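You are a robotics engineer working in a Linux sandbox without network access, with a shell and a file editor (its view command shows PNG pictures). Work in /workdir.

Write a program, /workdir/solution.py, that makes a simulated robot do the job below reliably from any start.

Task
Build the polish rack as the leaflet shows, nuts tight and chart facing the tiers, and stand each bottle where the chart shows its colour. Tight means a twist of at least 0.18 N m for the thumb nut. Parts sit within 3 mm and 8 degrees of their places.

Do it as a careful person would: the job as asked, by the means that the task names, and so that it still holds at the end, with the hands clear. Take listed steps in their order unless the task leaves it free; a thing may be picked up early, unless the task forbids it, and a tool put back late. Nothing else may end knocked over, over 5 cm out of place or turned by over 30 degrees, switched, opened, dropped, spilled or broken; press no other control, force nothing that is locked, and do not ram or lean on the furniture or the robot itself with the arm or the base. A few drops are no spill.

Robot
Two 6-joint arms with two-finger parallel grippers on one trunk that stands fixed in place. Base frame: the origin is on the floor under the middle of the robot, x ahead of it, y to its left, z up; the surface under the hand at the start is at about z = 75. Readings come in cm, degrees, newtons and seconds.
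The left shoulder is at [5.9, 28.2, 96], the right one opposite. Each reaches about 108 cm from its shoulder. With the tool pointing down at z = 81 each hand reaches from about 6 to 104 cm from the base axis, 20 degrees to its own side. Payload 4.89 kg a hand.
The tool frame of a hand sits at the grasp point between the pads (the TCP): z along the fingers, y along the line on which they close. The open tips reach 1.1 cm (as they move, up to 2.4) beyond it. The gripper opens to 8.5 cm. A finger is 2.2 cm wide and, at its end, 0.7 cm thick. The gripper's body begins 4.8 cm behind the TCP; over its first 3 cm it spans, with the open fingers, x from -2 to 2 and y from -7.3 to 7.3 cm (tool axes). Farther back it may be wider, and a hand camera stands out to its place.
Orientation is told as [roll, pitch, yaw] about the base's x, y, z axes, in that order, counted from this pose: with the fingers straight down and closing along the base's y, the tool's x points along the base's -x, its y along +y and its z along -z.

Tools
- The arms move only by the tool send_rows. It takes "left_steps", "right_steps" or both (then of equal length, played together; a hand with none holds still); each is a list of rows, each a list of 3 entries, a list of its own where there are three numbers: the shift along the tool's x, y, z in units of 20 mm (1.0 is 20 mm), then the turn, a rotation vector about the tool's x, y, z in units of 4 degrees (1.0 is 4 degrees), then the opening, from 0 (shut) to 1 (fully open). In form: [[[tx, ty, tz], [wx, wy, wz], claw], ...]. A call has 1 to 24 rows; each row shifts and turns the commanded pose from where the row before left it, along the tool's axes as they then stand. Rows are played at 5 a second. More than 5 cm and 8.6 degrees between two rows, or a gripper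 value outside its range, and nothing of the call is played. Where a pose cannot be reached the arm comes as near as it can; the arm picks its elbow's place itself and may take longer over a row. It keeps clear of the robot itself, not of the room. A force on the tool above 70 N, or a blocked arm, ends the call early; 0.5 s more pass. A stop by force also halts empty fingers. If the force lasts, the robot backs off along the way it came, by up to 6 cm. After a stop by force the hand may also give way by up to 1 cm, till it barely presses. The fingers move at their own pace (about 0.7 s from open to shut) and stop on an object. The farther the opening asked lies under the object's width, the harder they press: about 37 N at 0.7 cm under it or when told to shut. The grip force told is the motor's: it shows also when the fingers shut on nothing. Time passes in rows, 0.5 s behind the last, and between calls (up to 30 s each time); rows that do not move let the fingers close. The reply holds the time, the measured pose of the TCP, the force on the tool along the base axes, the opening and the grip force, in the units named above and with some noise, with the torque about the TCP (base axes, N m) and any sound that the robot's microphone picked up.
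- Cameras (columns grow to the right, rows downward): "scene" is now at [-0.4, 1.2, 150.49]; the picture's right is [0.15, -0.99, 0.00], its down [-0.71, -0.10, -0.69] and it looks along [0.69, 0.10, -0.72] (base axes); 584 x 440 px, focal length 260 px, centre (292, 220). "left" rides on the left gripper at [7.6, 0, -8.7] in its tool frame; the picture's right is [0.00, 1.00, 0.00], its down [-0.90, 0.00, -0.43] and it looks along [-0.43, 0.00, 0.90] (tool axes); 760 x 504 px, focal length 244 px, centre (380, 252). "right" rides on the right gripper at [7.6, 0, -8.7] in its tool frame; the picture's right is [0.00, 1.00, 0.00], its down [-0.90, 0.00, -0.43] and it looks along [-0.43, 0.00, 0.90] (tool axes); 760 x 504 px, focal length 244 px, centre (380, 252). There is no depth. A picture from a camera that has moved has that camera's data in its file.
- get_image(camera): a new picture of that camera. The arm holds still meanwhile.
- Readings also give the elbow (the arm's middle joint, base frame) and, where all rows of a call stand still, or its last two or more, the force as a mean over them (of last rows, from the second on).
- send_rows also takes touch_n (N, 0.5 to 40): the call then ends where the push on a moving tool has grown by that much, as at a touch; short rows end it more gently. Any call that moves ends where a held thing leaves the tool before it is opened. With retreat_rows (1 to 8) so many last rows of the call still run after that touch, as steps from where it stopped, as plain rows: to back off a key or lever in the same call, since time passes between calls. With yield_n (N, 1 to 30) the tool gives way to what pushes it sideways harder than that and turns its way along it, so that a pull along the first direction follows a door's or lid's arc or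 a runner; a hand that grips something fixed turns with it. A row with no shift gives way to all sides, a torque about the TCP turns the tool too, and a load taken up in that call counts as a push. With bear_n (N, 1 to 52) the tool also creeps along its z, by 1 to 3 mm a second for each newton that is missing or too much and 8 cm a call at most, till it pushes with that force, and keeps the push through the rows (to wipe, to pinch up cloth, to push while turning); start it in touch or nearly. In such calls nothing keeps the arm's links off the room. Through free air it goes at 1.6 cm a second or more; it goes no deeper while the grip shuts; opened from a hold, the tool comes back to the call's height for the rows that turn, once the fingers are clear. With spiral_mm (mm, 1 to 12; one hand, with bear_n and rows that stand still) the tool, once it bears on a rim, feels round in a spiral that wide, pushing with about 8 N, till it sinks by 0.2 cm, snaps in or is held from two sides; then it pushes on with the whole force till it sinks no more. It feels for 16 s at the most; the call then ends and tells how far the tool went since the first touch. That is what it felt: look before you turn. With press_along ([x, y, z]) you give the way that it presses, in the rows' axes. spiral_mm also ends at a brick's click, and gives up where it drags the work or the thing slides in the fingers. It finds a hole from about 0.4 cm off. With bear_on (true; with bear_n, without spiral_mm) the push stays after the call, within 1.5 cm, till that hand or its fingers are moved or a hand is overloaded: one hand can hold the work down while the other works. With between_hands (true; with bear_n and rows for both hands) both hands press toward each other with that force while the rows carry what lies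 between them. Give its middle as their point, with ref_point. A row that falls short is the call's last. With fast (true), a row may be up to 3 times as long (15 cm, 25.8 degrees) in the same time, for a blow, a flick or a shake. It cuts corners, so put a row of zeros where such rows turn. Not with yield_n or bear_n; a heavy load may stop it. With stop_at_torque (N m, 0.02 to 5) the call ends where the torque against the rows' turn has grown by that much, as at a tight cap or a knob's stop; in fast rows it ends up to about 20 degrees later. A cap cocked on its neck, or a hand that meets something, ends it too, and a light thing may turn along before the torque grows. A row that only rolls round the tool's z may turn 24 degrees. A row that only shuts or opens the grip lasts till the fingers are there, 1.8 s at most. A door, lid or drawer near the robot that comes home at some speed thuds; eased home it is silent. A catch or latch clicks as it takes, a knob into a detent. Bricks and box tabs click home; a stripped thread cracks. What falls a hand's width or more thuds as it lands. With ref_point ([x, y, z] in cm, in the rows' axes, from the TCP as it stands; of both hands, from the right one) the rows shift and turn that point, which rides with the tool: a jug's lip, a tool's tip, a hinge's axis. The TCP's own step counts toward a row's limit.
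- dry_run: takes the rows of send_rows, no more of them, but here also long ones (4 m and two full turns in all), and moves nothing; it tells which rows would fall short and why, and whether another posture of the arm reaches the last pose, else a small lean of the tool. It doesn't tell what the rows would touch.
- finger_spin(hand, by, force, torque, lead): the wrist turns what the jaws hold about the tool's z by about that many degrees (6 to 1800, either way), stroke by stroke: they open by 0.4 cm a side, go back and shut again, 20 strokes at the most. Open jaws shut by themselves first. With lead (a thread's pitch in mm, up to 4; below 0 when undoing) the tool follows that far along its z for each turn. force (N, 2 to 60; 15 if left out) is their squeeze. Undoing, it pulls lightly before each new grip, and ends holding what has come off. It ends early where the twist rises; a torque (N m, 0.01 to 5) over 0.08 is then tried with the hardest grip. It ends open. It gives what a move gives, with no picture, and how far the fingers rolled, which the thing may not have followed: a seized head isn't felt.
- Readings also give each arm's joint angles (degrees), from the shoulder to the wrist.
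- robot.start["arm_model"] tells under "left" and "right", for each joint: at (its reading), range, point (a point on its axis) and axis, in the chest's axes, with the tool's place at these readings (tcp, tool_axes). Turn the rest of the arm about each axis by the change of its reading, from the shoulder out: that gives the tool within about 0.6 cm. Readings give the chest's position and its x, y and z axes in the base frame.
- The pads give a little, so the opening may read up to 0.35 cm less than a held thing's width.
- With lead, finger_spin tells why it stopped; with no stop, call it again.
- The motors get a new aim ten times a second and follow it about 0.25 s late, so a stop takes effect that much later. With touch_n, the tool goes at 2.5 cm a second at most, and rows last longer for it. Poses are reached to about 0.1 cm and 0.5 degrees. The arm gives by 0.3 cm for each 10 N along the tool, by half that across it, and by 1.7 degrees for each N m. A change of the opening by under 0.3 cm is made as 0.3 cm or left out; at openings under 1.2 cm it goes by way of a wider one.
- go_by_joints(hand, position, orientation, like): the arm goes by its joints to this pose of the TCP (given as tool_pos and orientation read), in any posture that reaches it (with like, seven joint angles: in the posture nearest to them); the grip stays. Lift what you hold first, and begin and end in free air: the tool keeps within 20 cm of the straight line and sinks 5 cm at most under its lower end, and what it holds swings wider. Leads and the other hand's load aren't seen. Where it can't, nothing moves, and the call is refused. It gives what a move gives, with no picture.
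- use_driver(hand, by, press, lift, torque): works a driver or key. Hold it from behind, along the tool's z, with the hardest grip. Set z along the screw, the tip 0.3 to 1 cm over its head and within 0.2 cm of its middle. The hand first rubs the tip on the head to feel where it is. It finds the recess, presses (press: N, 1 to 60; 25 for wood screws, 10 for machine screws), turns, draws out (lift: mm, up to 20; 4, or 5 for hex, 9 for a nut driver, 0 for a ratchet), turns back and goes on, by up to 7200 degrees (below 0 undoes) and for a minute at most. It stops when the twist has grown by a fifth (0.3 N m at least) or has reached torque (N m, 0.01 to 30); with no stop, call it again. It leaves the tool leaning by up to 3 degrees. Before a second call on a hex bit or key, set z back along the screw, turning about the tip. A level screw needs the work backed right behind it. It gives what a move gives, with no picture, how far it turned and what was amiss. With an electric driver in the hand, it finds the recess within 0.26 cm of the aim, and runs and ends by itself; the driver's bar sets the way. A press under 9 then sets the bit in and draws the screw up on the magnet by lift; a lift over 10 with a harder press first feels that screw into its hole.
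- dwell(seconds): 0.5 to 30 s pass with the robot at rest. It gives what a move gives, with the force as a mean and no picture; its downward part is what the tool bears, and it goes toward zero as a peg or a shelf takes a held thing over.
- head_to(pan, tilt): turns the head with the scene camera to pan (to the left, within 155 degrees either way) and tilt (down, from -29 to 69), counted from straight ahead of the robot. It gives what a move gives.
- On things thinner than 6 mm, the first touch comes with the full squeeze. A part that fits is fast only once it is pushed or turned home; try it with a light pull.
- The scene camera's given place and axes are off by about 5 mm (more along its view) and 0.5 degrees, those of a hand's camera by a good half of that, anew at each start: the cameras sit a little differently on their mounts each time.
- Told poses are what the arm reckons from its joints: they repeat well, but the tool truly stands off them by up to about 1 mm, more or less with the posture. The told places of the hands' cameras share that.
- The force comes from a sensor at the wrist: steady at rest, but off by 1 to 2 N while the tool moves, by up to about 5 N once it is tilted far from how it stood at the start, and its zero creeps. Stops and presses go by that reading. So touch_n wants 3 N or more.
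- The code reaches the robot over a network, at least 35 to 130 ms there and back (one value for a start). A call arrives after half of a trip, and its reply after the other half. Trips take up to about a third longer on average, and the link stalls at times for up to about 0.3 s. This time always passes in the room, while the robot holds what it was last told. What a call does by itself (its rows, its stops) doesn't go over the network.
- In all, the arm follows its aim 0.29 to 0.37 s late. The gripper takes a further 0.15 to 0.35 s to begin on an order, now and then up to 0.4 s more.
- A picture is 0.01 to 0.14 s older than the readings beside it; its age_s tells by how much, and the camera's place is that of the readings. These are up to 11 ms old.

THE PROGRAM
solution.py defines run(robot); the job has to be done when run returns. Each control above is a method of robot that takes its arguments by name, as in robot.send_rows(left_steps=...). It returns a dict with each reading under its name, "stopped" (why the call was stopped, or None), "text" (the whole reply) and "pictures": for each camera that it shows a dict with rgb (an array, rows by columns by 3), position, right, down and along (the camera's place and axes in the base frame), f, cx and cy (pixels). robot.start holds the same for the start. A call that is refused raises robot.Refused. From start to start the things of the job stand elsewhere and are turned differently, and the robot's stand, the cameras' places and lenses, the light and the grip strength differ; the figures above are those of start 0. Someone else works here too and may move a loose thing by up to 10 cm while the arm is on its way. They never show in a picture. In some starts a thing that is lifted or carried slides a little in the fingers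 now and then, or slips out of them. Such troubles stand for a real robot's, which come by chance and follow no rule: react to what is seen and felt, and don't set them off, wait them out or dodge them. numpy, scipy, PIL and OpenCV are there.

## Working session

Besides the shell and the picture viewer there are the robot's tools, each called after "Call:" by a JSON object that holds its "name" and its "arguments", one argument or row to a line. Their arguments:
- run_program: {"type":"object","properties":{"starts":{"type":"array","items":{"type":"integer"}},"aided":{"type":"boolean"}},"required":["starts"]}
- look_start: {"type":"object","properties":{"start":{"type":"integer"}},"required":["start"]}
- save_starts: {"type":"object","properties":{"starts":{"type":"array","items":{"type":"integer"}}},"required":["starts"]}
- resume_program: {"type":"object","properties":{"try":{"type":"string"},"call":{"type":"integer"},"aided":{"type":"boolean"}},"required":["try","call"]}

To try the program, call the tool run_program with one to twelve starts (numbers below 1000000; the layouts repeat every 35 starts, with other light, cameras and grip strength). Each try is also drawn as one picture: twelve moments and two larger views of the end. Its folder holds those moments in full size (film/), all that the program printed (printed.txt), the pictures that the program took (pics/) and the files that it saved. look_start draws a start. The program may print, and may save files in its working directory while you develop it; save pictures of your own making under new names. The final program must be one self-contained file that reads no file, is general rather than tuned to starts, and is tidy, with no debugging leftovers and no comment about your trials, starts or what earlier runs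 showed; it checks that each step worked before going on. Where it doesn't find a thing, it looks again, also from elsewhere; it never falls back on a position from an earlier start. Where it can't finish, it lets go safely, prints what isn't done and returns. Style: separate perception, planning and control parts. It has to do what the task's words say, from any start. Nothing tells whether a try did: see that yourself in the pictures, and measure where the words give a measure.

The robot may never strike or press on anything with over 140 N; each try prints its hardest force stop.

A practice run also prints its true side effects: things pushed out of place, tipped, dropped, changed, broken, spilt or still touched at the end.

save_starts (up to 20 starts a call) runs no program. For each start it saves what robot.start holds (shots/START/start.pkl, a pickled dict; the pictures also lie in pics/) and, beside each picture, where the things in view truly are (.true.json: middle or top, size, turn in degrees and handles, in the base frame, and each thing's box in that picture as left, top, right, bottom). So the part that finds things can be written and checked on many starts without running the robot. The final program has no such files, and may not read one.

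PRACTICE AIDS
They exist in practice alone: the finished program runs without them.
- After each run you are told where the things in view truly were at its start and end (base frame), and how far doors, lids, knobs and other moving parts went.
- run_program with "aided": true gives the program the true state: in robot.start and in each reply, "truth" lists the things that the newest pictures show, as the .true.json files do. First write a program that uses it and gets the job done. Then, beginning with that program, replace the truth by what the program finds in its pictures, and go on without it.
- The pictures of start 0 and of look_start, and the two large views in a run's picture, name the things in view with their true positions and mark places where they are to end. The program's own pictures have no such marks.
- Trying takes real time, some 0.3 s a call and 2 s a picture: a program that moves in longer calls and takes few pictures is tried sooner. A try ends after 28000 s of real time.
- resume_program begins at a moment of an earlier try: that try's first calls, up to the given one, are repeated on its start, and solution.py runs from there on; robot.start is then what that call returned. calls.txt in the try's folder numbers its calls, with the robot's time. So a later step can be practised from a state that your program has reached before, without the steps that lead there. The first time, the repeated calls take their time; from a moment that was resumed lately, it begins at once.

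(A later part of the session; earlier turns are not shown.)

```bash
cd /workdir; grep -n -B7 -A9 '!!' runs/019_start55/log.txt -h | cut -c1-170; grep -h 'STOP' runs/019*/log.txt | sed 's/.*STOP //; s/row [0-9]*//; s/ F\[.*//' | sort | uniq -c;  grep -h 'tighten' runs/019*/log.txt | awk '{printf "%s ", $4}'
```

```text
26-    holder [53.98, 55.98, 77.5] [0.0, 0.0, 0.03] s=0.00 cpu45
27-[32 46s] >attempt ===== right side
28-[32 46s]  plan side [53.96, 51.5, 77.5] [0.0, -0.0, -0.03] s=0.87 left c=0.0 w=1.2 ['yaw -0 lean 0 gap 0.5', 'yaw -0 lean 0 gap 2.0'] 
29-[37 83s]  confirm True side [53.99, 51.49, 77.5] [-0.0, 0.0, -0.07] s=0.91 moved [0.04, -0.0, 0.0, -0.0, 0.0, -0.05] 
30-[41 90s]  take F[0.3, 0.0, -1.6] M[0.0, 0.07, -0.01] o1.20 
31-[42 90s]  fit_held [-0.1, -0.03, -2.14, -0.01, 0.49, 0.15] s=0.95 
32-[43 93s]  follow STOP stopped in row 3 (left hand): the force on the tool changed by as much F[0.5, 0.2, -0.2] M[-0.04, 0.03, 0.0] o1.20 
33:[45 95s] !!check_lift the side has slid in the fingers
34-[45 95s] >recover .
35-[45 95s] >attempt ===== right side
36-[45 95s]  plan side [53.99, 51.49, 77.5] [-0.0, 0.0, -0.07] s=0.91 left c=0.0 w=1.2 ['yaw -0 lean 0 gap 0.5', 'yaw -0 lean 0 gap 2.0'] 
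37-[49 98s]  confirm True side [53.93, 51.48, 77.5] [-0.0, 0.0, 0.34] s=0.93 moved [-0.07, -0.01, 0.0, -0.0, -0.0, 0.42] 
38-[53 105s]  take F[-0.1, 0.2, -1.3] M[-0.02, 0.0, 0.0] o1.20 
39-[54 105s]  fit_held [0.0, 0.02, 0.0, 0.02, 0.01, -0.04] s=0.94 
40-[56 110s]  measure_load slip [0.01, -0.02, 0.01, -0.01, -0.08, 0.06] s=0.88 F[0.3, -0.1, -0.5] M[0.01, 0.07, 0.01] o1.20 
41-[56 110s]  track_rack True [0.02, -0.0, 0.01, -0.0, 0.0, 0.04] 
42-[58 113s]  follow STOP stopped in row 9 (left hand): the force on the tool changed by as much F[1.0, 0.0, -0.9] M[-0.03, -0.03, 0.01] o1.20 
--
185-[349 738s]  confirm True bottle purple [57.97, -22.23, 77.28] [-90.86, -89.99, 91.07] s=0.80 moved [-0.02, -0.06, 0.04, 0.21, -0.0, 0.01] 
186-[353 744s]  take F[0.3, -1.6, -2.1] M[0.2, -0.05, 0.1] o1.68 
187-[354 744s]  fit_held [-0.0, -0.0, 0.01, -0.0, -0.01, 0.0] s=0.81 
188-[354 744s] >put_down [ 57.4 -20.7  75.9]
189-[356 750s]  measure_load slip [0.12, 0.03, 0.31, -0.0, -2.5, -0.0] s=0.97 F[3.3, -1.1, 0.1] M[-0.04, 0.31, 0.28] o1.64 
190-[358 753s]  follow STOP stopped in row 5 (right hand): the force on the tool changed by as muc F[3.8, -1.5, -0.1] M[0.0, 0.33, 0.31] o1.64 
191-[358 753s]  lower_to True h=1.38 F[3.8, -1.5, -0.1] M[0.0, 0.33, 0.31] o1.64 
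192:[359 754s] !!put_down the purple bottle does not come to rest where it should
193-[359 754s] >recover .
194-[359 754s] >put_down [ 57.4 -20.7  75.9]
195:[359 754s] !!put_down the right hand has no clear way
196-[359 754s] >put_down [ 51.4 -22.2  75.9]
197:[359 754s] !!put_down the right hand has no clear way
198-[359 754s] >put_down [ 45.4 -22.2  75.9]
199:[359 754s] !!put_down the right hand has no clear way
200-[359 754s] >put_down [ 58.9 -14.7  75.9]
201:[359 754s] !!put_down the right hand has no clear way
202-[359 754s] >put_down [61.1 33.4 75.9]
203:[359 754s] !!put_down the right hand has no clear way
204-[359 754s] >put_down [55.1 33.4 75.9]
205:[359 754s] !!put_down the right hand has no clear way
206-[359 754s] >put_down [49.1 33.4 75.9]
207:[359 754s] !!put_down the right hand has no clear way
208-[359 754s] >put_down [58.1 37.9 75.9]
209:[359 754s] !!put_down the right hand has no clear way
210-[359 754s] >put_down [ 58.  -22.2  77.3]
211-[361 760s]  measure_load slip [0.03, -0.02, 0.18, 0.02, -1.78, 0.01] s=0.90 F[0.1, -2.1, -0.8] M[0.25, 0.0, 0.13] o1.64 
212-[363 764s]  follow STOP stopped in row 10 (right hand): the force on the tool changed by as mu F[0.3, -2.1, -1.2] M[0.25, 0.0, 0.12] o1.64 
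213-[363 764s]  lower_to True h=-0.08 F[0.3, -2.1, -1.2] M[0.25, 0.0, 0.12] o1.64 
214-[365 767s] >attempt ===== purple bottle
215-[365 767s]  plan bottle purple [57.97, -22.23, 77.28] [-90.86, -89.99, 91.07] s=0.90 ASIDE right c=0.8 w=1.6 ['yaw -180 lean 30 gap 2.0', 'yaw 0 lean 60 gap 2.0'] 
216-[365 767s]  plan bottle purple [57.97, -22.23, 77.28] [-90.86, -89.99, 91.07] s=0.90 right c=0.8 w=1.6 ['yaw -180 lean 30 gap 2.0', 'yaw 15 lean 60 gap 2.0'] 
217-[368 776s]  confirm True bottle purple [58.27, -22.29, 77.28] [-90.23, 89.99, 89.61] s=0.95 moved [-0.0, 0.06, -0.3, 0.38, -0.0, -0.01] 
218-[372 783s]  take F[0.8, -1.6, -1.6] M[0.2, 0.04, 0.09] o1.68 
--
296-[475 950s]  track_rack True [0.04, -0.0, 0.01, 0.0, 0.0, -0.05] 
297-[478 953s]  measure_load slip [-0.02, -0.0, -0.63, 0.0, 0.09, 0.0] s=0.41 F[1.0, -1.3, -1.5] M[0.16, 0.15, -0.01] o1.68 
298-[478 953s]  track_rack True [-0.01, -0.01, 0.0, -0.0, 0.0, -0.0] 
299-[480 957s]  follow STOP stopped in row 10 (right hand): the force on the tool changed by as mu F[1.0, -1.3, 0.4] M[0.16, 0.18, 0.04] o1.68 
300-[480 957s]  lower_to True h=0.87 F[1.0, -1.3, 0.4] M[0.16, 0.18, 0.04] o1.68 
301-[481 974s]  press_down (8, 3) {'spiral_mm': 5} z=79.41 F[0.7, 0.3, 3.6] M[0.27, 0.08, 0.04] o1.68 
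302-[481 974s]  insert False off [-0.61, 0.15, 0.53, 0.04, -0.09, 0.55] 
303:[482 974s] !!measure_load the orange bottle does not sit in the fingers as it should
304-[482 974s] >recover .
305-[482 974s] >put_down [44.8 -2.7 76.2]
306:[484 977s] !!measure_load the orange bottle does not sit in the fingers as it should
307-[484 977s] >put_down [57.4 -4.2 75.9]
308:[486 980s] !!measure_load the orange bottle does not sit in the fingers as it should
309-[486 980s] >put_down [51.4 -4.2 75.9]
310:[488 982s] !!measure_load the orange bottle does not sit in the fingers as it should
311-[488 982s] >put_down [45.4 -4.2 75.9]
312:[490 983s] !!measure_load the orange bottle does not sit in the fingers as it should
313-[490 983s] >put_down [ 57.4 -20.7  75.9]
314:[492 986s] !!measure_load the orange bottle does not sit in the fingers as it should
315-[492 986s] >put_down [61.1 33.4 75.9]
316:[492 986s] !!put_down the right hand has no clear way
317-[492 986s] >put_down [55.1 33.4 75.9]
318:[495 994s] !!measure_load the orange bottle does not sit in the fingers as it should
319-[495 994s] >put_down [49.1 33.4 75.9]
320:[497 995s] !!measure_load the orange bottle does not sit in the fingers as it should
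321-[497 995s] >put_down [58.1 37.9 75.9]
322:[497 995s] !!put_down the right hand has no clear way
323-[498 999s]  follow STOP stopped in row 17 (right hand): the force on the tool changed by as mu F[1.5, -1.4, -0.2] M[0.17, 0.22, 0.01] o1.68 
324-[498 999s] >lose bottle orange [49.22, 33.34, 75.68] [-0.1, -0.11, -0.0] s=0.12
325-[500 1002s] >attempt ===== orange bottle
326-[500 1002s] >search [49.2 33.3 79.3]
327-[508 1015s]  find_lacking True lacking [] 
328-[508 1015s]  search True 
329-[508 1015s]  plan bottle orange [50.91, 33.26, 75.9] [0.0, 0.0, 0.07] s=0.88 left c=0.0 w=1.6 ['yaw 0 lean 12 gap 2.0', 'yaw 0 lean 12 gap 0.9'] 
330-[512 1020s]  confirm True bottle orange [50.91, 33.22, 75.9] [-0.0, 0.0, 0.07] s=0.82 moved [-0.0, -0.03, 0.0, -0.0, -0.0, -0.0] 
331-[516 1027s]  take F[0.3, -0.6, -0.8] M[0.07, 0.04, 0.01] o1.68 
     20 it fell short
      1 stopped in  (left hand): it sank and bears again, or is held from
     10 stopped in  (left hand): the force on the tool changed by as muc
      6 stopped in  (left hand): the force on the tool changed by as much
      1 stopped in  (left hand): the torque grew by the amount asked; the
     49 stopped in  (right hand): the force on the tool changed by as mu
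      4 stopped in  (right hand): the force on the tool changed by as muc
      7 stopped in  (right hand): the torque grew by the amount asked; th
0.280 0.300 0.270 0.310 0.295 0.300 0.280 0.290 
```

```bash
cd /workdir && ls && wc -l dev/p*.py && cat dev/p7_job.py
```

```text
__pycache__
build.sh
dev
devlib.py
pics
runs
shots
solution.py
start0
tmp
tools_ba.py
tools_edit.py
tools_mont.py
tools_run.py
tools_v.py
   120 dev/p1_geometry.py
   297 dev/p2_models.py
   296 dev/p3_fit.py
   602 dev/p4_find.py
   343 dev/p5_planning.py
   270 dev/p6_control.py
   483 dev/p7_job.py
  2411 total
# =============================================================================
# The job
# =============================================================================

@dataclass(eq=False)
class Step:
    """A part to be built in, with its seat in the base's axes."""
    name: str
    shape: Shape
    seat: np.ndarray
    colour: str = ""


def is_seated(item, seat):
    turned = angle_between(item.pose[:3, 2], seat[:3, 2])
    if item.shape not in (NUT, BOTTLE):
        turned = min(turn_between(item.pose, pose) for pose in like_poses(item.shape, seat))
    return distance(item.pose, seat) < 0.3 and turned < 6


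def leaflet_steps(colours):
    """The leaflet's steps in their order; the colours are the chart's, in rows from the bottom."""
    tier_places = [np.array([x, 0, z + 0.1]) for x, z in zip(PEG_XS, STEP_HEIGHTS)]
    chart_place = np.array([STUD_X, 0, STEP_HEIGHTS[-1] + 0.1])
    ends = {"right": -HALF_SPAN, "left": HALF_SPAN}
    steps = [Step(f"{end} side", SIDE, shift(0, y, 0.05)) for end, y in ends.items()]
    steps += [Step(f"{row} tier", TIER, shift(*place)) for row, place in zip(("bottom", "middle", "top"), tier_places)]
    steps += [Step("chart", CHART, shift(*chart_place))]
    steps += [Step(f"{end} nut", NUT, shift(*chart_place + (0, y, BAR_HEIGHT))) for end, y in reversed(ends.items())]
    steps += [Step(f"{colour} bottle", BOTTLE, shift(*place + (0, y, TIER_HEIGHT - SOCKET_DEPTH)), colour)
              for place, row in zip(tier_places[::-1], colours[::-1]) for y, colour in zip(SOCKET_YS[::-1], row[::-1])]
    return steps


class Job:
    """Surveys the table, works through the leaflet and checks the result."""

    ATTEMPTS = 8
    GAPS = (0.2, -0.3)
    WORK_CENTRE = (62.0, 4.0)
    TABLE_TOP = Area((72, 4), 24, 62)
    # Lookouts are (x, y, height, yaw) about a centre, for the left arm; the right arm's are their mirror images.
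    FIRST_LOOKOUTS = [[(2, 24, 33, 0)], [(14, 22, 34, 0), (-6, 30, 33, -60)], [(4, 46, 36, 0), (-10, 22, 36, 0)]]
    SURVEY_LOOKOUTS = [(0, 8, 27, 90), (0, 4, 27, -90), (0, 22, 27, -90), (0, 40, 29, -90), (2, 36, 29, 0), (-4, 20, 27, 0)]
    NEAR_LOOKOUTS = [[(0, -9, 25, 0), (0, 9, 25, 0), (11, 0, 25, 0)],
                     [(-8, 0, 27, -80), (6, -8, 24, 70), (-8, 12, 27, 0)]]
    PARKING = (-16, 56, 38, 0)
    WIDE_LOOKOUTS = [(-8, 12, 34, 0), (-8, 34, 34, 0), (-8, 56, 34, 0), (14, 56, 34, 0), (14, 34, 34, 0), (14, 10, 36, 0)]

    def __init__(self, robot):
        self.link = Link(robot)
        self.left, self.right = self.arms = Arm(self.link, "left"), Arm(self.link, "right")
        self.scene = Scene()
        self.steps = []
        self.tried = []
        self.last_loss = np.array(self.WORK_CENTRE)

    # ---- looking

    def look_from(self, arm, poses, opening=None):
        """The views from those of the poses that the arm can get to."""
        obstacles, views = self.scene.without(arm.load and arm.load.item), []
        for pose in poses:
            pose = lifted_clear(pose, arm.opening, obstacles, arm.load_points, gap=3.0)
            if arm.route_to(pose, obstacles, opening):
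                arm.travel(pose, obstacles, opening)
                views.append(arm.look())
                if arm.load:
                    views[-1].hide(arm.load.item.points)
        return views

    def look_around(self, arm, centre, places):
        return self.look_from(arm, lookouts(centre, places, arm.side))

    def survey(self):
        """Finds the base, tunes the cameras on it, finds all other things and reads the chart."""
        scene = self.scene
        views = [arm.view_of(self.link.readings["pictures"][arm.side]) for arm in self.arms]
        for places in self.FIRST_LOOKOUTS:
            views += [view for arm in self.arms for view in self.look_around(arm, self.WORK_CENTRE, places)]
            balance_colours(views, self.TABLE_TOP.samples(TABLE_Z))
            scene.items = find_parts(BASE, RESTS[BASE], 1, views, Area(self.WORK_CENTRE, 26, 34), [])
            if scene.items:
                break
        else:
            raise Setback("the base is not to be found")
        for arm in self.arms:
            self.clear_for(arm)
            views += self.look_around(arm, scene.base.place, self.SURVEY_LOOKOUTS)
        area = Area(scene.base.place, 26, 54)
        balance_colours(views, Area(scene.base.place, 6, 6, step=0.1).samples(scene.base.place[2]), BASE_TONE)
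        for shapes in ((TIER, CHART), (TIER, CHART, SIDE, BOTTLE, NUT)):
            for arm in self.arms:
                calibrate(arm.mount, views, scene.base, scene.without(scene.base))
            for item in scene.items:
                refine(item, views, scene.items)
            scene.find_lacking(views, area, shapes)
        fixtures = [find_tray(scene.of_shape(TIER), views), find_tray(scene.of_shape(BOTTLE), views),
                    find_leaflet([view for view in views if view.mount is self.right.mount])]
        scene.items += [*filter(None, fixtures), *holders_of(scene.of_shape(SIDE))]
        self.face_rack()
        self.steps = leaflet_steps(self.chart_colours(views))

    def face_rack(self):
        """The base fits either way round; the tiers are to face the robot, or else the bottles."""
        base = self.scene.base
        if base.pose[:3, 0] @ heading(45) < 0:
            base.pose = base.pose @ turn(Z, 180)
        base.seat = np.eye(4)

    def chart_colours(self, views):
        for reach in (7, 12, 4):
            chart = self.locate(CHART)
            colours = read_chart(chart, views, self.scene.items)
            if colours:
                return colours
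            yaws = yaw_of(chart.pose) + np.array([0, 180])
            views = self.look_from(self.arm_near(chart.place), [tool_pose(chart.place + 20 * Z - reach * heading(yaw), yaw) for yaw in yaws])
            refine(chart, views, self.scene.items)
            face_print(chart, views, self.scene.items)
        raise Setback("the chart cannot be read")

    def search(self, centre, is_found, arm=None):
        """Looks around the centre and then over the whole table, till the views show what is sought."""
        arm, views = arm or self.arm_near(centre), []
        for places, reach in zip(self.NEAR_LOOKOUTS, (18, 28)):
            views += self.look_around(arm, centre, places)
            if views and is_found(views, Area(centre, reach, reach)):
                return True
        centre = self.scene.base.place
        for arm in [arm] if arm.load else self.arms:
            self.clear_for(arm)
            views += self.look_around(arm, centre, self.WIDE_LOOKOUTS)
        return is_found(views, Area(centre, 34, 70))

    def locate(self, shape, colour=""):
        """The loose part of this kind that is nearest to the rack; it is searched for where none is known."""
        def is_found(views, area):
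            self.scene.forget_unseen(views)
            self.scene.find_lacking(views, area)
            return bool(self.scene.loose(shape, colour))

        if not self.scene.loose(shape, colour) and not self.search(self.last_loss, is_found):
            raise Unfinished(f"the {Item(shape, np.eye(4), colour)} is not to be found")
        return min(self.scene.loose(shape, colour), key=lambda item: distance(item.pose, self.scene.base.pose))

    def find_rack(self, arm):
        if not self.search(self.scene.base.place, self.scene.find_rack, arm):
            raise Unfinished("the rack is not to be found")

    def lose(self, item):
        self.scene.items.remove(item)
        self.last_loss = item.middle

    # ---- sharing the room between the arms

    def park(self, arm):
        rest, = lookouts(self.WORK_CENTRE, [self.PARKING], arm.side)
        if distance(arm.aim, rest) > 2:
            arm.travel(rest, self.scene.items)

    def clear_for(self, arm):
        self.park(self.right if arm is self.left else self.left)

    def arms_by_nearness(self, place):
        return self.arms if place[1] > self.scene.base.place[1] else self.arms[::-1]

    def arm_near(self, place):
        arm = self.arms_by_nearness(place)[0]
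        self.clear_for(arm)
        return arm

    # ---- moving one part

    def plan(self, item, goals, limits):
        """An arm and a transfer that bring the item to one of the goals; None if there is none."""
        for arm in self.arms_by_nearness(item.middle):
            transfer = plan_transfer(arm, item, goals, self.scene.without(item), limits, self.tried)
            if transfer:
                return arm, transfer
        return None

    def pick(self, arm, item, transfer):
        """Looks at the item from close by and takes it; at the first tries, with all the checks."""
        scene, grasp, wary = self.scene, transfer.grasp, len(self.tried) < 2
        item.pose = transfer.start
        self.tried.append(grasp)
        self.clear_for(arm)
        views = self.look_from(arm, [item.pose @ grasp.tool @ shift(-2, 4, -12)], grasp.opening)
        near = lifted_clear(item.pose @ grasp.tool @ shift(z=-STANDOFF), grasp.opening, scene.items)
        arm.travel(near, scene.items, grasp.opening)
        views.append(arm.look())
        if not scene.confirm(item, views):
            self.lose(item)
            raise Setback(f"the {item} is not where it was")
        if wary:
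            self.check_neighbours(arm, item, views)
        tool = item.pose @ grasp.tool
        arm.travel(raised(tool, arm.aim[2, 3] - tool[2, 3]), scene.items)
        arm.take(item, grasp)
        if wary:
            self.check_lift(arm)

    def check_neighbours(self, arm, item, views):
        """Finds the things near the item again if they are not in their places."""
        moved = [other for other in self.scene.unseen(views) if distance(other.pose, item.pose) < 20]
        for other in moved:
            self.lose(other)
        if moved:
            self.search(self.last_loss, self.scene.find_lacking, arm)
            raise Setback(f"the {moved[0]} is not where it was")

    def check_lift(self, arm):
        """Looks whether the load has come up with the hand; if it has stayed behind, it is put back."""
        item, origin = arm.load.item, arm.load.origin
        seen = Item(item.shape, item.pose)
        fit_held(seen, arm.look(), self.scene.without(item))
        if item.middle[2] - seen.middle[2] > 0.9:
            arm.sink(LIFT + 0.2)
            arm.let_go()
            item.pose = origin
            raise Setback(f"the {item} has slid in the fingers")

    def measure_load(self, arm, view):
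        load = arm.load
        load.item.pose = view.tool @ load.first_hold
        fit_held(load.item, view, self.scene.items)
        if load.item.support < 0.25:
            raise Setback(f"the {load.item} does not sit in the fingers as it should")
        load.hold = inverse(view.tool) @ load.item.pose

    def hover(self, arm, pose, entry):
        """Holds the load over a pose and looks at it."""
        obstacles = self.scene.without(arm.load.item)
        tool = raised(pose, max(HOVER, entry + 2.3)) @ inverse(arm.load.hold)
        arm.travel(lifted_clear(tool, arm.opening, obstacles, arm.load_points, gap=0.2), obstacles)
        view = arm.look()
        self.measure_load(arm, view)
        return view

    def line_up(self, arm, seat):
        """Measures the load and the rack from just over the seat; returns where the seat then is."""
        scene = self.scene
        for _ in range(3):
            before = scene.base.pose @ seat
            if not scene.track_rack([self.hover(arm, before, JOINTS[arm.load.item.shape].entry)]):
                self.find_rack(arm)
            elif distance(before, scene.base.pose @ seat) < 0.8:
                goal = scene.base.pose @ seat
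                if stance_gap([goal @ inverse(arm.load.hold)], arm.opening, scene.without(arm.load.item)) < -0.2:
                    raise Setback(f"the {arm.load.item} has slid too far in the fingers")
                return goal
        raise Setback("the rack is not where it was")

    def fit_in(self, arm, seat):
        """Puts the held part into its seat and lets go."""
        item = arm.load.item
        joint = JOINTS[item.shape]
        for spiral in (3, 5, 7):
            goal = self.line_up(arm, seat)
            if not arm.insert(goal, joint, spiral):
                view = arm.look()
                self.measure_load(arm, view)
                if not self.scene.track_rack([view]) or not is_seated(item, self.scene.base.pose @ seat):
                    arm.rise(joint.entry + 1.5, spacing=0.7)
                    continue
            arm.let_go()
            return
        raise Setback(f"the {item} does not go into its place")

    def screw_on(self, arm, seat):
        """Starts the held nut on its stud, turns it down and tightens it."""
        nut, grasp = arm.load.item, arm.load.grasp
        for _ in range(3):
            goal = self.line_up(arm, seat @ turn(Z, NUT_SWING)) @ turn(Z, -NUT_SWING)
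            if arm.start_nut(goal):
                arm.load = None
                arm.screw_down(level_pose(nut.place, yaw_of(goal)), grasp)
                return
            arm.rise(2, spacing=0.7)
        raise Setback("the nut does not go on its stud")

    def screw_further(self, nut, seat):
        """Goes on with a nut that is on its stud already; returns the arm that did it."""
        scene, grasp = self.scene, GRASPS[NUT][0]
        for arm in self.arms_by_nearness(nut.place):
            stance = best_stance(arm, NUT, like_poses(NUT, nut.pose), grasp, scene.without(nut), Limits(swing=NUT_SWING))
            if stance:
                self.clear_for(arm)
                arm.travel(raised(stance.pose @ grasp.tool, STANDOFF), scene.items, grasp.opening)
                if not scene.track_rack([arm.look()]):
                    self.find_rack(arm)
                    raise Setback("the rack is not where it was")
                middle = level_pose((*(scene.base.pose @ seat)[:2, 3], nut.place[2]), yaw_of(stance.pose))
                arm.move(middle @ grasp.tool, spacing=1.0, touch_n=5)
                arm.screw_down(middle, grasp)
                return arm
        raise Unfinished("the nut is out of reach")

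    def put_down(self, arm, pose):
        """Stands the held part on a tray or the table, or a side in its holder, and lets go."""
        item = arm.load.item
        self.hover(arm, pose, 0.0)
        if item.shape is SIDE:
            rests = arm.insert(pose, JOINTS[SIDE], spiral=5)
        else:
            rests = arm.lower_to(pose, 0.4, beyond=1.4) and arm.height_over(pose) < 0.7
        if not rests:
            arm.rise(3)
            raise Setback(f"the {item} does not come to rest where it should")
        arm.let_go()
        item.pose = pose

    def spare_places(self, item, rest=UPRIGHT):
        """Free places on the trays, the nearest tray first."""
        trays = sorted(self.scene.of_shape(TRAY), key=lambda tray: distance(tray.pose, item.pose))
        others = self.scene.without(item)
        return [spot for tray in trays if item.shape is not SIDE for spot in free_spots(item.shape, rest, tray, others)]

    def set_aside(self, item, spots, gap):
        """Puts the item on one of the spots; returns whether there is a way to do so."""
        planned = self.plan(item, spots, Limits(gap))
        if planned:
            arm, transfer = planned
            self.pick(arm, item, transfer)
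            self.put_down(arm, transfer.goal)
            self.tried.clear()
        return bool(planned)

    def hand_on(self, item, spots, goals, limits):
        """Puts the item on a spot from which it can be brought to one of the goals; returns whether there is a way."""
        obstacles, onward = self.scene.without(item), replace(limits, gap=0.4)
        if not self.plan(item, spots, Limits(limits.gap)):
            return False
        return any(self.set_aside(item, [spot], limits.gap) for spot in spots
                   if any(plan_transfer(arm, Item(item.shape, spot), goals, obstacles, onward) for arm in self.arms))

    def move_away(self, bottle, gap):
        """Stands a bottle on a free spot, or at least lays it there; returns whether there is a way to do so."""
        spots = self.spare_places(bottle)
        return (self.set_aside(bottle, [spot for spot in spots if distance(spot, bottle.pose) > 4], gap)
                or tilt_of(bottle.pose) > 30 and self.hand_on(bottle, self.spare_places(bottle, LYING), spots, Limits(gap)))

    def make_room(self, item, gap):
        """Moves a bottle that crowds the item; returns whether there is one that can be moved."""
        gaps = {other: gap_to(other, item.points) for other in self.scene.without(item)
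                if other.shape is BOTTLE and other.seat is None}
        return any(self.move_away(bottle, gap) for bottle in sorted(gaps, key=gaps.get) if gaps[bottle] < 5)

    def prepare(self, item, goal, limits):
        """Does something toward an item that cannot be brought to its goal as it lies; returns whether there is a way."""
        spots = self.spare_places(item)
        if self.hand_on(item, spots, [goal], limits):
            return True
        if item.shape is BOTTLE and tilt_of(item.pose) > 30:
            if self.hand_on(item, self.spare_places(item, LYING), spots, Limits(limits.gap)):
                return True
        return self.make_room(item, limits.gap)

    def attempt(self, step):
        """One go at a step; it may end with no more than having made room."""
        scene = self.scene
        for nut in scene.loose(NUT) if step.shape is NUT else ():
            if distance(nut.pose, scene.base.pose @ step.seat) < NUT_ON_STUD - 0.3:
                self.check_built(self.screw_further(nut, step.seat), nut, step)
                return
        item = self.locate(step.shape, step.colour)
        for bottle in scene.on_base():
            if any(self.move_away(bottle, gap) for gap in self.GAPS):
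                return
        goal = scene.base.pose @ step.seat
        if is_seated(item, goal):
            scene.build_in(item, step.seat)
            return
        for gap in self.GAPS:
            limits = Limits(gap, lean=40 if step.shape is CHART else 30, swing=NUT_SWING * (step.shape is NUT))
            planned = not is_fallen(item) and self.plan(item, [goal], limits)
            if planned:
                break
            if self.prepare(item, goal, limits):
                return
        else:
            self.lose(item)
            raise Setback(f"there is no way to take the {item}")
        arm, transfer = planned
        seat = inverse(scene.base.pose) @ transfer.goal
        self.pick(arm, item, transfer)
        if step.shape is NUT:
            self.screw_on(arm, seat)
        else:
            self.fit_in(arm, seat)
        self.check_built(arm, item, step)

    def check_built(self, arm, item, step):
        """Looks whether the item that the arm has let go of sits in its seat."""
        scene = self.scene
        item.pose = scene.base.pose @ step.seat
        views = [arm.look()]
        scene.track_rack(views)
        item.pose = scene.base.pose @ step.seat
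        if (sighting(item, views[0], scene.items, leeway=0.27) or 0) < 0.45:
            views += self.look_around(arm, item.place, self.NEAR_LOOKOUTS[0])
            scene.track_rack(views)
            if not scene.confirm(item, views):
                self.lose(item)
                raise Setback(f"the {item} has not stayed in its place")
            if not is_seated(item, scene.base.pose @ step.seat):
                raise Setback(f"the {item} does not sit in its place")
        scene.build_in(item, step.seat)

    def put_back(self, arm):
        """Puts the load down where it came from or on a free spot; failing that, it is lowered till it rests."""
        item, origin = arm.load.item, arm.load.origin
        spots = self.spare_places(item)
        for spot in spots + [origin] if is_fallen(Item(item.shape, origin)) else [origin] + spots:
            with contextlib.suppress(Setback):
                if arm.holds:
                    self.put_down(arm, spot)
        with contextlib.suppress(Setback):
            if arm.holds:
                arm.sink(lowest_z(item) - TABLE_Z)

    def recover(self):
        """Leaves the hands empty after a setback."""
        for arm in self.arms:
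            if arm.holds:
                self.put_back(arm)
            if arm.load:
                self.lose(arm.load.item)
                arm.let_go(rise=3)

    # ---- the whole

    def open_steps(self):
        return [step for step in self.steps if not any(item.seat is step.seat for item in self.scene.items)]

    def carry_out(self, step):
        self.tried.clear()
        for _ in range(self.ATTEMPTS):
            try:
                self.attempt(step)
            except Setback as setback:
                print(f"{step.name}: {setback}")
                self.recover()
            if step not in self.open_steps():
                return
        if step.shape is not BOTTLE:
            raise Unfinished(f"the {step.name} could not be put in its place")

    def inspect(self):
        """Looks at the finished rack from its front; what does not show in its seat counts as not built in."""
        scene = self.scene
        base, arm = scene.base, self.arm_near(scene.base.place)
        views = self.look_from(arm, [base.pose @ shift(-3, y, 28) @ POINTING_DOWN for y in (-7, 7)])
        if not scene.track_rack(views):
            self.find_rack(arm)
        for item in scene.unseen(views, built=True):
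            self.lose(item)

    def work(self):
        self.survey()
        for _ in range(3):
            for step in self.open_steps():
                self.carry_out(step)
            self.inspect()
            if not self.open_steps():
                return

    def withdraw(self):
        self.recover()
        for arm in self.arms:
            self.park(arm)


def run(robot):
    job = Job(robot)
    for stage in (job.work, job.withdraw):
        try:
            stage()
        except (Setback, Unfinished) as reason:
            print(f"Stopped: {reason}.")
    left_open = [step.name for step in job.open_steps()] if job.steps else ["the whole job"]
    print("Not done: " + ", ".join(left_open) if left_open else "The rack is built and all bottles stand in their places.")
```

```bash
cd /workdir && cat dev/p6_control.py
```

```text
# =============================================================================
# Control
# =============================================================================

class Setback(Exception):
    """A step did not come out as meant; it may be tried again."""


class Unfinished(Exception):
    """The job cannot go on."""


# Twists in N m. A weak grip slips on the nut before the wanted twist; then the least one has to be felt.
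WANTED_TWIST, LEAST_TWIST = 0.27, 0.215


class Link:
    """The robot with its newest readings."""

    def __init__(self, robot):
        self.robot = robot
        self.readings = dict(robot.start)

    def call(self, name, **arguments):
        try:
            reply = getattr(self.robot, name)(**arguments)
        except self.robot.Refused as refusal:
            raise Setback(f"the robot refused {name}: {refusal}") from refusal
        self.readings.update(reply)
        return reply


@dataclass(frozen=True)
class Joint:
    """The heights over its seat at which a part meets its partner and has surely entered, and the push (N) it needs."""
    entry: float
    entered: float
    push: float = 0.0


JOINTS = {SIDE: Joint(TONGUE_DEPTH, 0.7, 20), TIER: Joint(PEG_HEIGHT, 0.9, 20), CHART: Joint(2.1, 1.6, 15),
          NUT: Joint(NUT_ON_STUD, 0.85), BOTTLE: Joint(SOCKET_DEPTH, 0.4)}


@dataclass
class Load:
    """A held part: the pose from which it was taken, and its pose in the tool's axes, then and now."""
    item: Item
    grasp: Grasp
    origin: np.ndarray
    first_hold: np.ndarray
    hold: np.ndarray


class Arm:
    """One arm with its gripper and camera."""

    MOST_ROWS = 24
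    MOST_STROKES = 40
    SQUEEZE = 1.5

    def __init__(self, link, side):
        self.link, self.side = link, side
        chest = pose_from_axes(link.readings["chest position"], *link.readings["chest axes"])
        self.kinematics = Kinematics(link.readings["arm_model"][side], chest)
        self.mount = Mount()
        self.aim = self.pose
        self.asked_opening = min(self.opening, FULL_OPENING)
        self.load = None

    def reading(self, name):
        return np.array(self.link.readings[f"{self.side}_{name}"], float)

    @property
    def pose(self):
        pose = shift(*self.reading("tool_pos"))
        pose[:3, :3] = Rotation.from_euler("xyz", self.reading("orientation"), degrees=True).as_matrix()
        return pose @ POINTING_DOWN

    @property
    def joints(self):
        return self.reading("joint angles")[self.kinematics.moving]

    @property
    def opening(self):
        return float(self.reading("gripper_width"))

    @property
    def twist(self):
        return float(self.reading("ft_torque")[2])

    @property
    def holds(self):
        return self.load is not None and -0.42 < self.opening - self.load.grasp.width < 1.5

    @property
    def load_points(self):
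        return self.load and transform(self.load.hold, surface_points(self.load.item.shape))

    def look(self):
        return self.view_of(self.link.call("get_image", camera=self.side)["pictures"][self.side])

    def view_of(self, picture):
        return View(picture, self.mount, self.pose, self.opening)

    def follow(self, path, openings=None, **options):
        """Plays the path, with one opening or one for each pose; returns why it was stopped, or None."""
        openings = np.broadcast_to(self.asked_opening if openings is None else openings, len(path))
        for first in range(0, len(path), self.MOST_ROWS):
            part, asked = path[first:first + self.MOST_ROWS], openings[first:first + self.MOST_ROWS].clip(0, FULL_OPENING)
            steps = [step_between(before, after) for before, after in zip([self.aim, *part], part)]
            rows = [[(step[:3] / 2).round(6).tolist(), (np.degrees(step[3:]) / 4).round(6).tolist(), float(share)]
                    for step, share in zip(steps, asked / FULL_OPENING)]
            stopped = self.link.call("send_rows", **{f"{self.side}_steps": rows}, **options)["stopped"]
            self.asked_opening = float(asked[-1])
            if not stopped and not options and (distance(self.pose, part[-1]) > 0.8 or turn_between(self.pose, part[-1]) > 4):
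                stopped = "it fell short"
            self.track_aim(part[-1], trusted=not stopped and "bear_n" not in options)
            if self.load:
                self.load.item.pose = self.pose @ self.load.hold
                if not self.holds:
                    raise Setback(f"the {self.load.item} has slipped out of the fingers")
            if stopped:
                return stopped
        return None

    def track_aim(self, expected, trusted):
        """Keeps track of the commanded pose, about which the measured one scatters."""
        near = distance(expected, self.pose) < 0.25 and turn_between(expected, self.pose) < 1.0
        share = 0.2 if trusted and near else 1.0
        self.aim = expected @ pose_from_step(share * step_between(expected, self.pose))

    def move(self, goal, spacing=4.0, **options):
        return self.follow(line_between(self.aim, goal, spacing=spacing), **options)

    def rise(self, height, spacing=2.0):
        return self.move(raised(self.aim, height), spacing)

    def route_to(self, goal, obstacles, opening=None):
        obstacles = [item for item in obstacles if not self.load or item is not self.load.item]
        widest = min(max(self.opening, opening or 0), FULL_OPENING)
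        if joints_at(self.kinematics, self.joints, self.aim, goal, obstacles) is None:
            return None
        return plan_route(self.kinematics, self.joints, self.aim, goal, widest, obstacles, self.load_points)

    def travel(self, goal, obstacles, opening=None):
        """Goes to the goal on a route that keeps clear of the obstacles."""
        route = self.route_to(goal, obstacles, opening)
        if route is None:
            raise Setback(f"the {self.side} hand has no clear way")
        openings = [self.asked_opening] * len(route.up) + [opening or self.asked_opening] * len(route.onward)
        stopped = self.follow(route.up + route.onward, openings)
        if stopped:
            raise Setback(f"the {self.side} hand did not arrive: {stopped}")
        if opening and abs(self.opening - opening) > 0.3:
            self.set_opening(opening)

    def set_opening(self, opening):
        self.follow([self.aim], opening)

    def press_down(self, force, rows, **options):
        self.follow([self.aim] * rows, bear_n=force, press_along=(-Z @ self.aim[:3, :3]).tolist(), **options)

    def take(self, item, grasp):
        """Goes straight down to the item, grips it and lifts it a little."""
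        tool, above = item.pose @ grasp.tool, self.aim
        self.move(tool, spacing=1.0, touch_n=5)
        x, _, z, _, pitch, _ = step_between(tool, self.pose)
        if np.hypot(x, z) > 0.6:
            self.move(above, spacing=2.0)
            raise Setback(f"the fingers met something on their way to the {item}")
        self.set_opening(grasp.width - self.SQUEEZE)
        if not -0.42 < self.opening - grasp.width < 0.3:
            self.set_opening(grasp.opening)
            self.move(above, spacing=2.0)
            raise Setback(f"the fingers did not shut on the {item}")
        hold = inverse(grasp.tool @ pose_from_step([x, 0, z, 0, pitch, 0]))
        self.load = Load(item, grasp, item.pose, hold, hold)
        self.rise(LIFT, spacing=0.7)

    def height_over(self, pose):
        """How far the held part is above a pose."""
        return float(self.load.item.place[2] - pose[2, 3])

    def lower_to(self, pose, entry, beyond=0.15):
        """Brings the held part over the pose, above its entry, and lowers it; returns whether it has touched."""
        tool = pose @ inverse(self.load.hold)
        above, near = raised(tool, entry + 2.0), raised(tool, entry + 0.4)
        self.move(above, spacing=1.0)
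        path = line_between(self.aim, near, spacing=0.5) + line_between(near, raised(tool, -beyond), spacing=0.25)
        return bool(self.follow(path, touch_n=4))

    def insert(self, seat, joint, spiral):
        """Lowers the held part into its seat and pushes it home; returns whether it has entered."""
        self.lower_to(seat, joint.entry)
        if self.height_over(seat) > joint.entered:
            self.press_down(max(joint.push, 8), 3, spiral_mm=spiral)
        for force in (joint.push, 1.5 * joint.push) if joint.push else ():
            self.press_down(force, 6)
            if not 0.25 < self.height_over(seat) < joint.entered:
                break
        return self.height_over(seat) < joint.entered

    def let_go(self, rise=STANDOFF):
        opening = max(self.load.grasp.opening, self.opening + 0.8)
        self.load = None
        self.set_opening(opening)
        self.rise(rise)

    def sink(self, depth):
        """Goes down till the hand or its load rests on something, by so much at the most."""
        self.move(raised(self.aim, -depth), spacing=0.3, touch_n=4)

    def start_nut(self, seat):
        """Sets the held nut on its stud and turns it to and fro till it drops on; returns whether it did."""
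        self.lower_to(seat @ turn(Z, NUT_SWING), NUT_ON_STUD, beyond=-0.3)
        for direction in (-1, 1, -1):
            nut = self.aim @ self.load.hold
            self.follow([nut @ turn(Z, direction * angle) @ inverse(self.load.hold)
                         for angle in np.linspace(0, 2 * NUT_SWING, 13)[1:]], bear_n=4)
            if self.height_over(seat) < JOINTS[NUT].entered:
                return True
        return False

    def regrip(self, pose, width, squeeze):
        """Opens the fingers, rolls to the pose and shuts them again."""
        swing = step_between(self.aim, pose)[5]
        count = int(abs(np.degrees(swing)) // 23) + 1
        path = [self.aim @ pose_from_step([0, 0, 0, 0, 0, swing * share]) for share in np.arange(count + 1) / count]
        self.follow([*path, *line_between(path[-1], pose), pose], [width + 0.8] * (len(path) + 1) + [width - squeeze])

    def screw_down(self, nut, grasp):
        """Turns the nut that is at this pose down and tight, and comes away from it."""
        try:
            self.turn_strokes(nut @ grasp.tool, grasp.width)
        finally:
            self.set_opening(grasp.opening)
            self.rise(HOVER + 1.0)

    def turn_strokes(self, middle, width):
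        """Turns a nut stroke by stroke, swinging about the middle pose, till it is tight."""
        idle_twists, twists = [], []
        for _ in range(self.MOST_STROKES):
            start = middle @ turn(Z, -NUT_SWING)
            self.regrip(start, width, 0.4)
            if abs(self.opening - width) > 0.35:
                raise Setback("the nut is not between the fingers")
            idle_twists.append(self.twist)
            stroke = [self.aim @ turn(Z, angle) @ shift(z=THREAD_PITCH * angle / 360)
                      for angle in np.linspace(0, 2 * NUT_SWING, 10)[1:]]
            if not self.follow(stroke, stop_at_torque=0.1):
                middle = middle @ shift(z=THREAD_PITCH * 2 * NUT_SWING / 360)
                continue
            self.regrip(start, width, width)
            twists.append(self.tighten(float(np.median(idle_twists))))
            if max(twists) >= WANTED_TWIST or max(twists) >= LEAST_TWIST and len(twists) > 1:
                return
        raise Setback("the nut does not come tight")

    def tighten(self, idle_twist):
        """Turns the gripped nut on in small steps till it is tight or the swing is used up; returns the most twist felt."""
        twists, turned = [0.0], 0.0
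        while max(twists) < WANTED_TWIST and turned < 2 * NUT_SWING - 6:
            step = 3.0 if twists[-1] > 0.08 else 5.0
            turned += step
            self.follow([self.aim @ turn(Z, step)] * 2)
            twists.append(self.twist - idle_twist)
        return max(twists)
```

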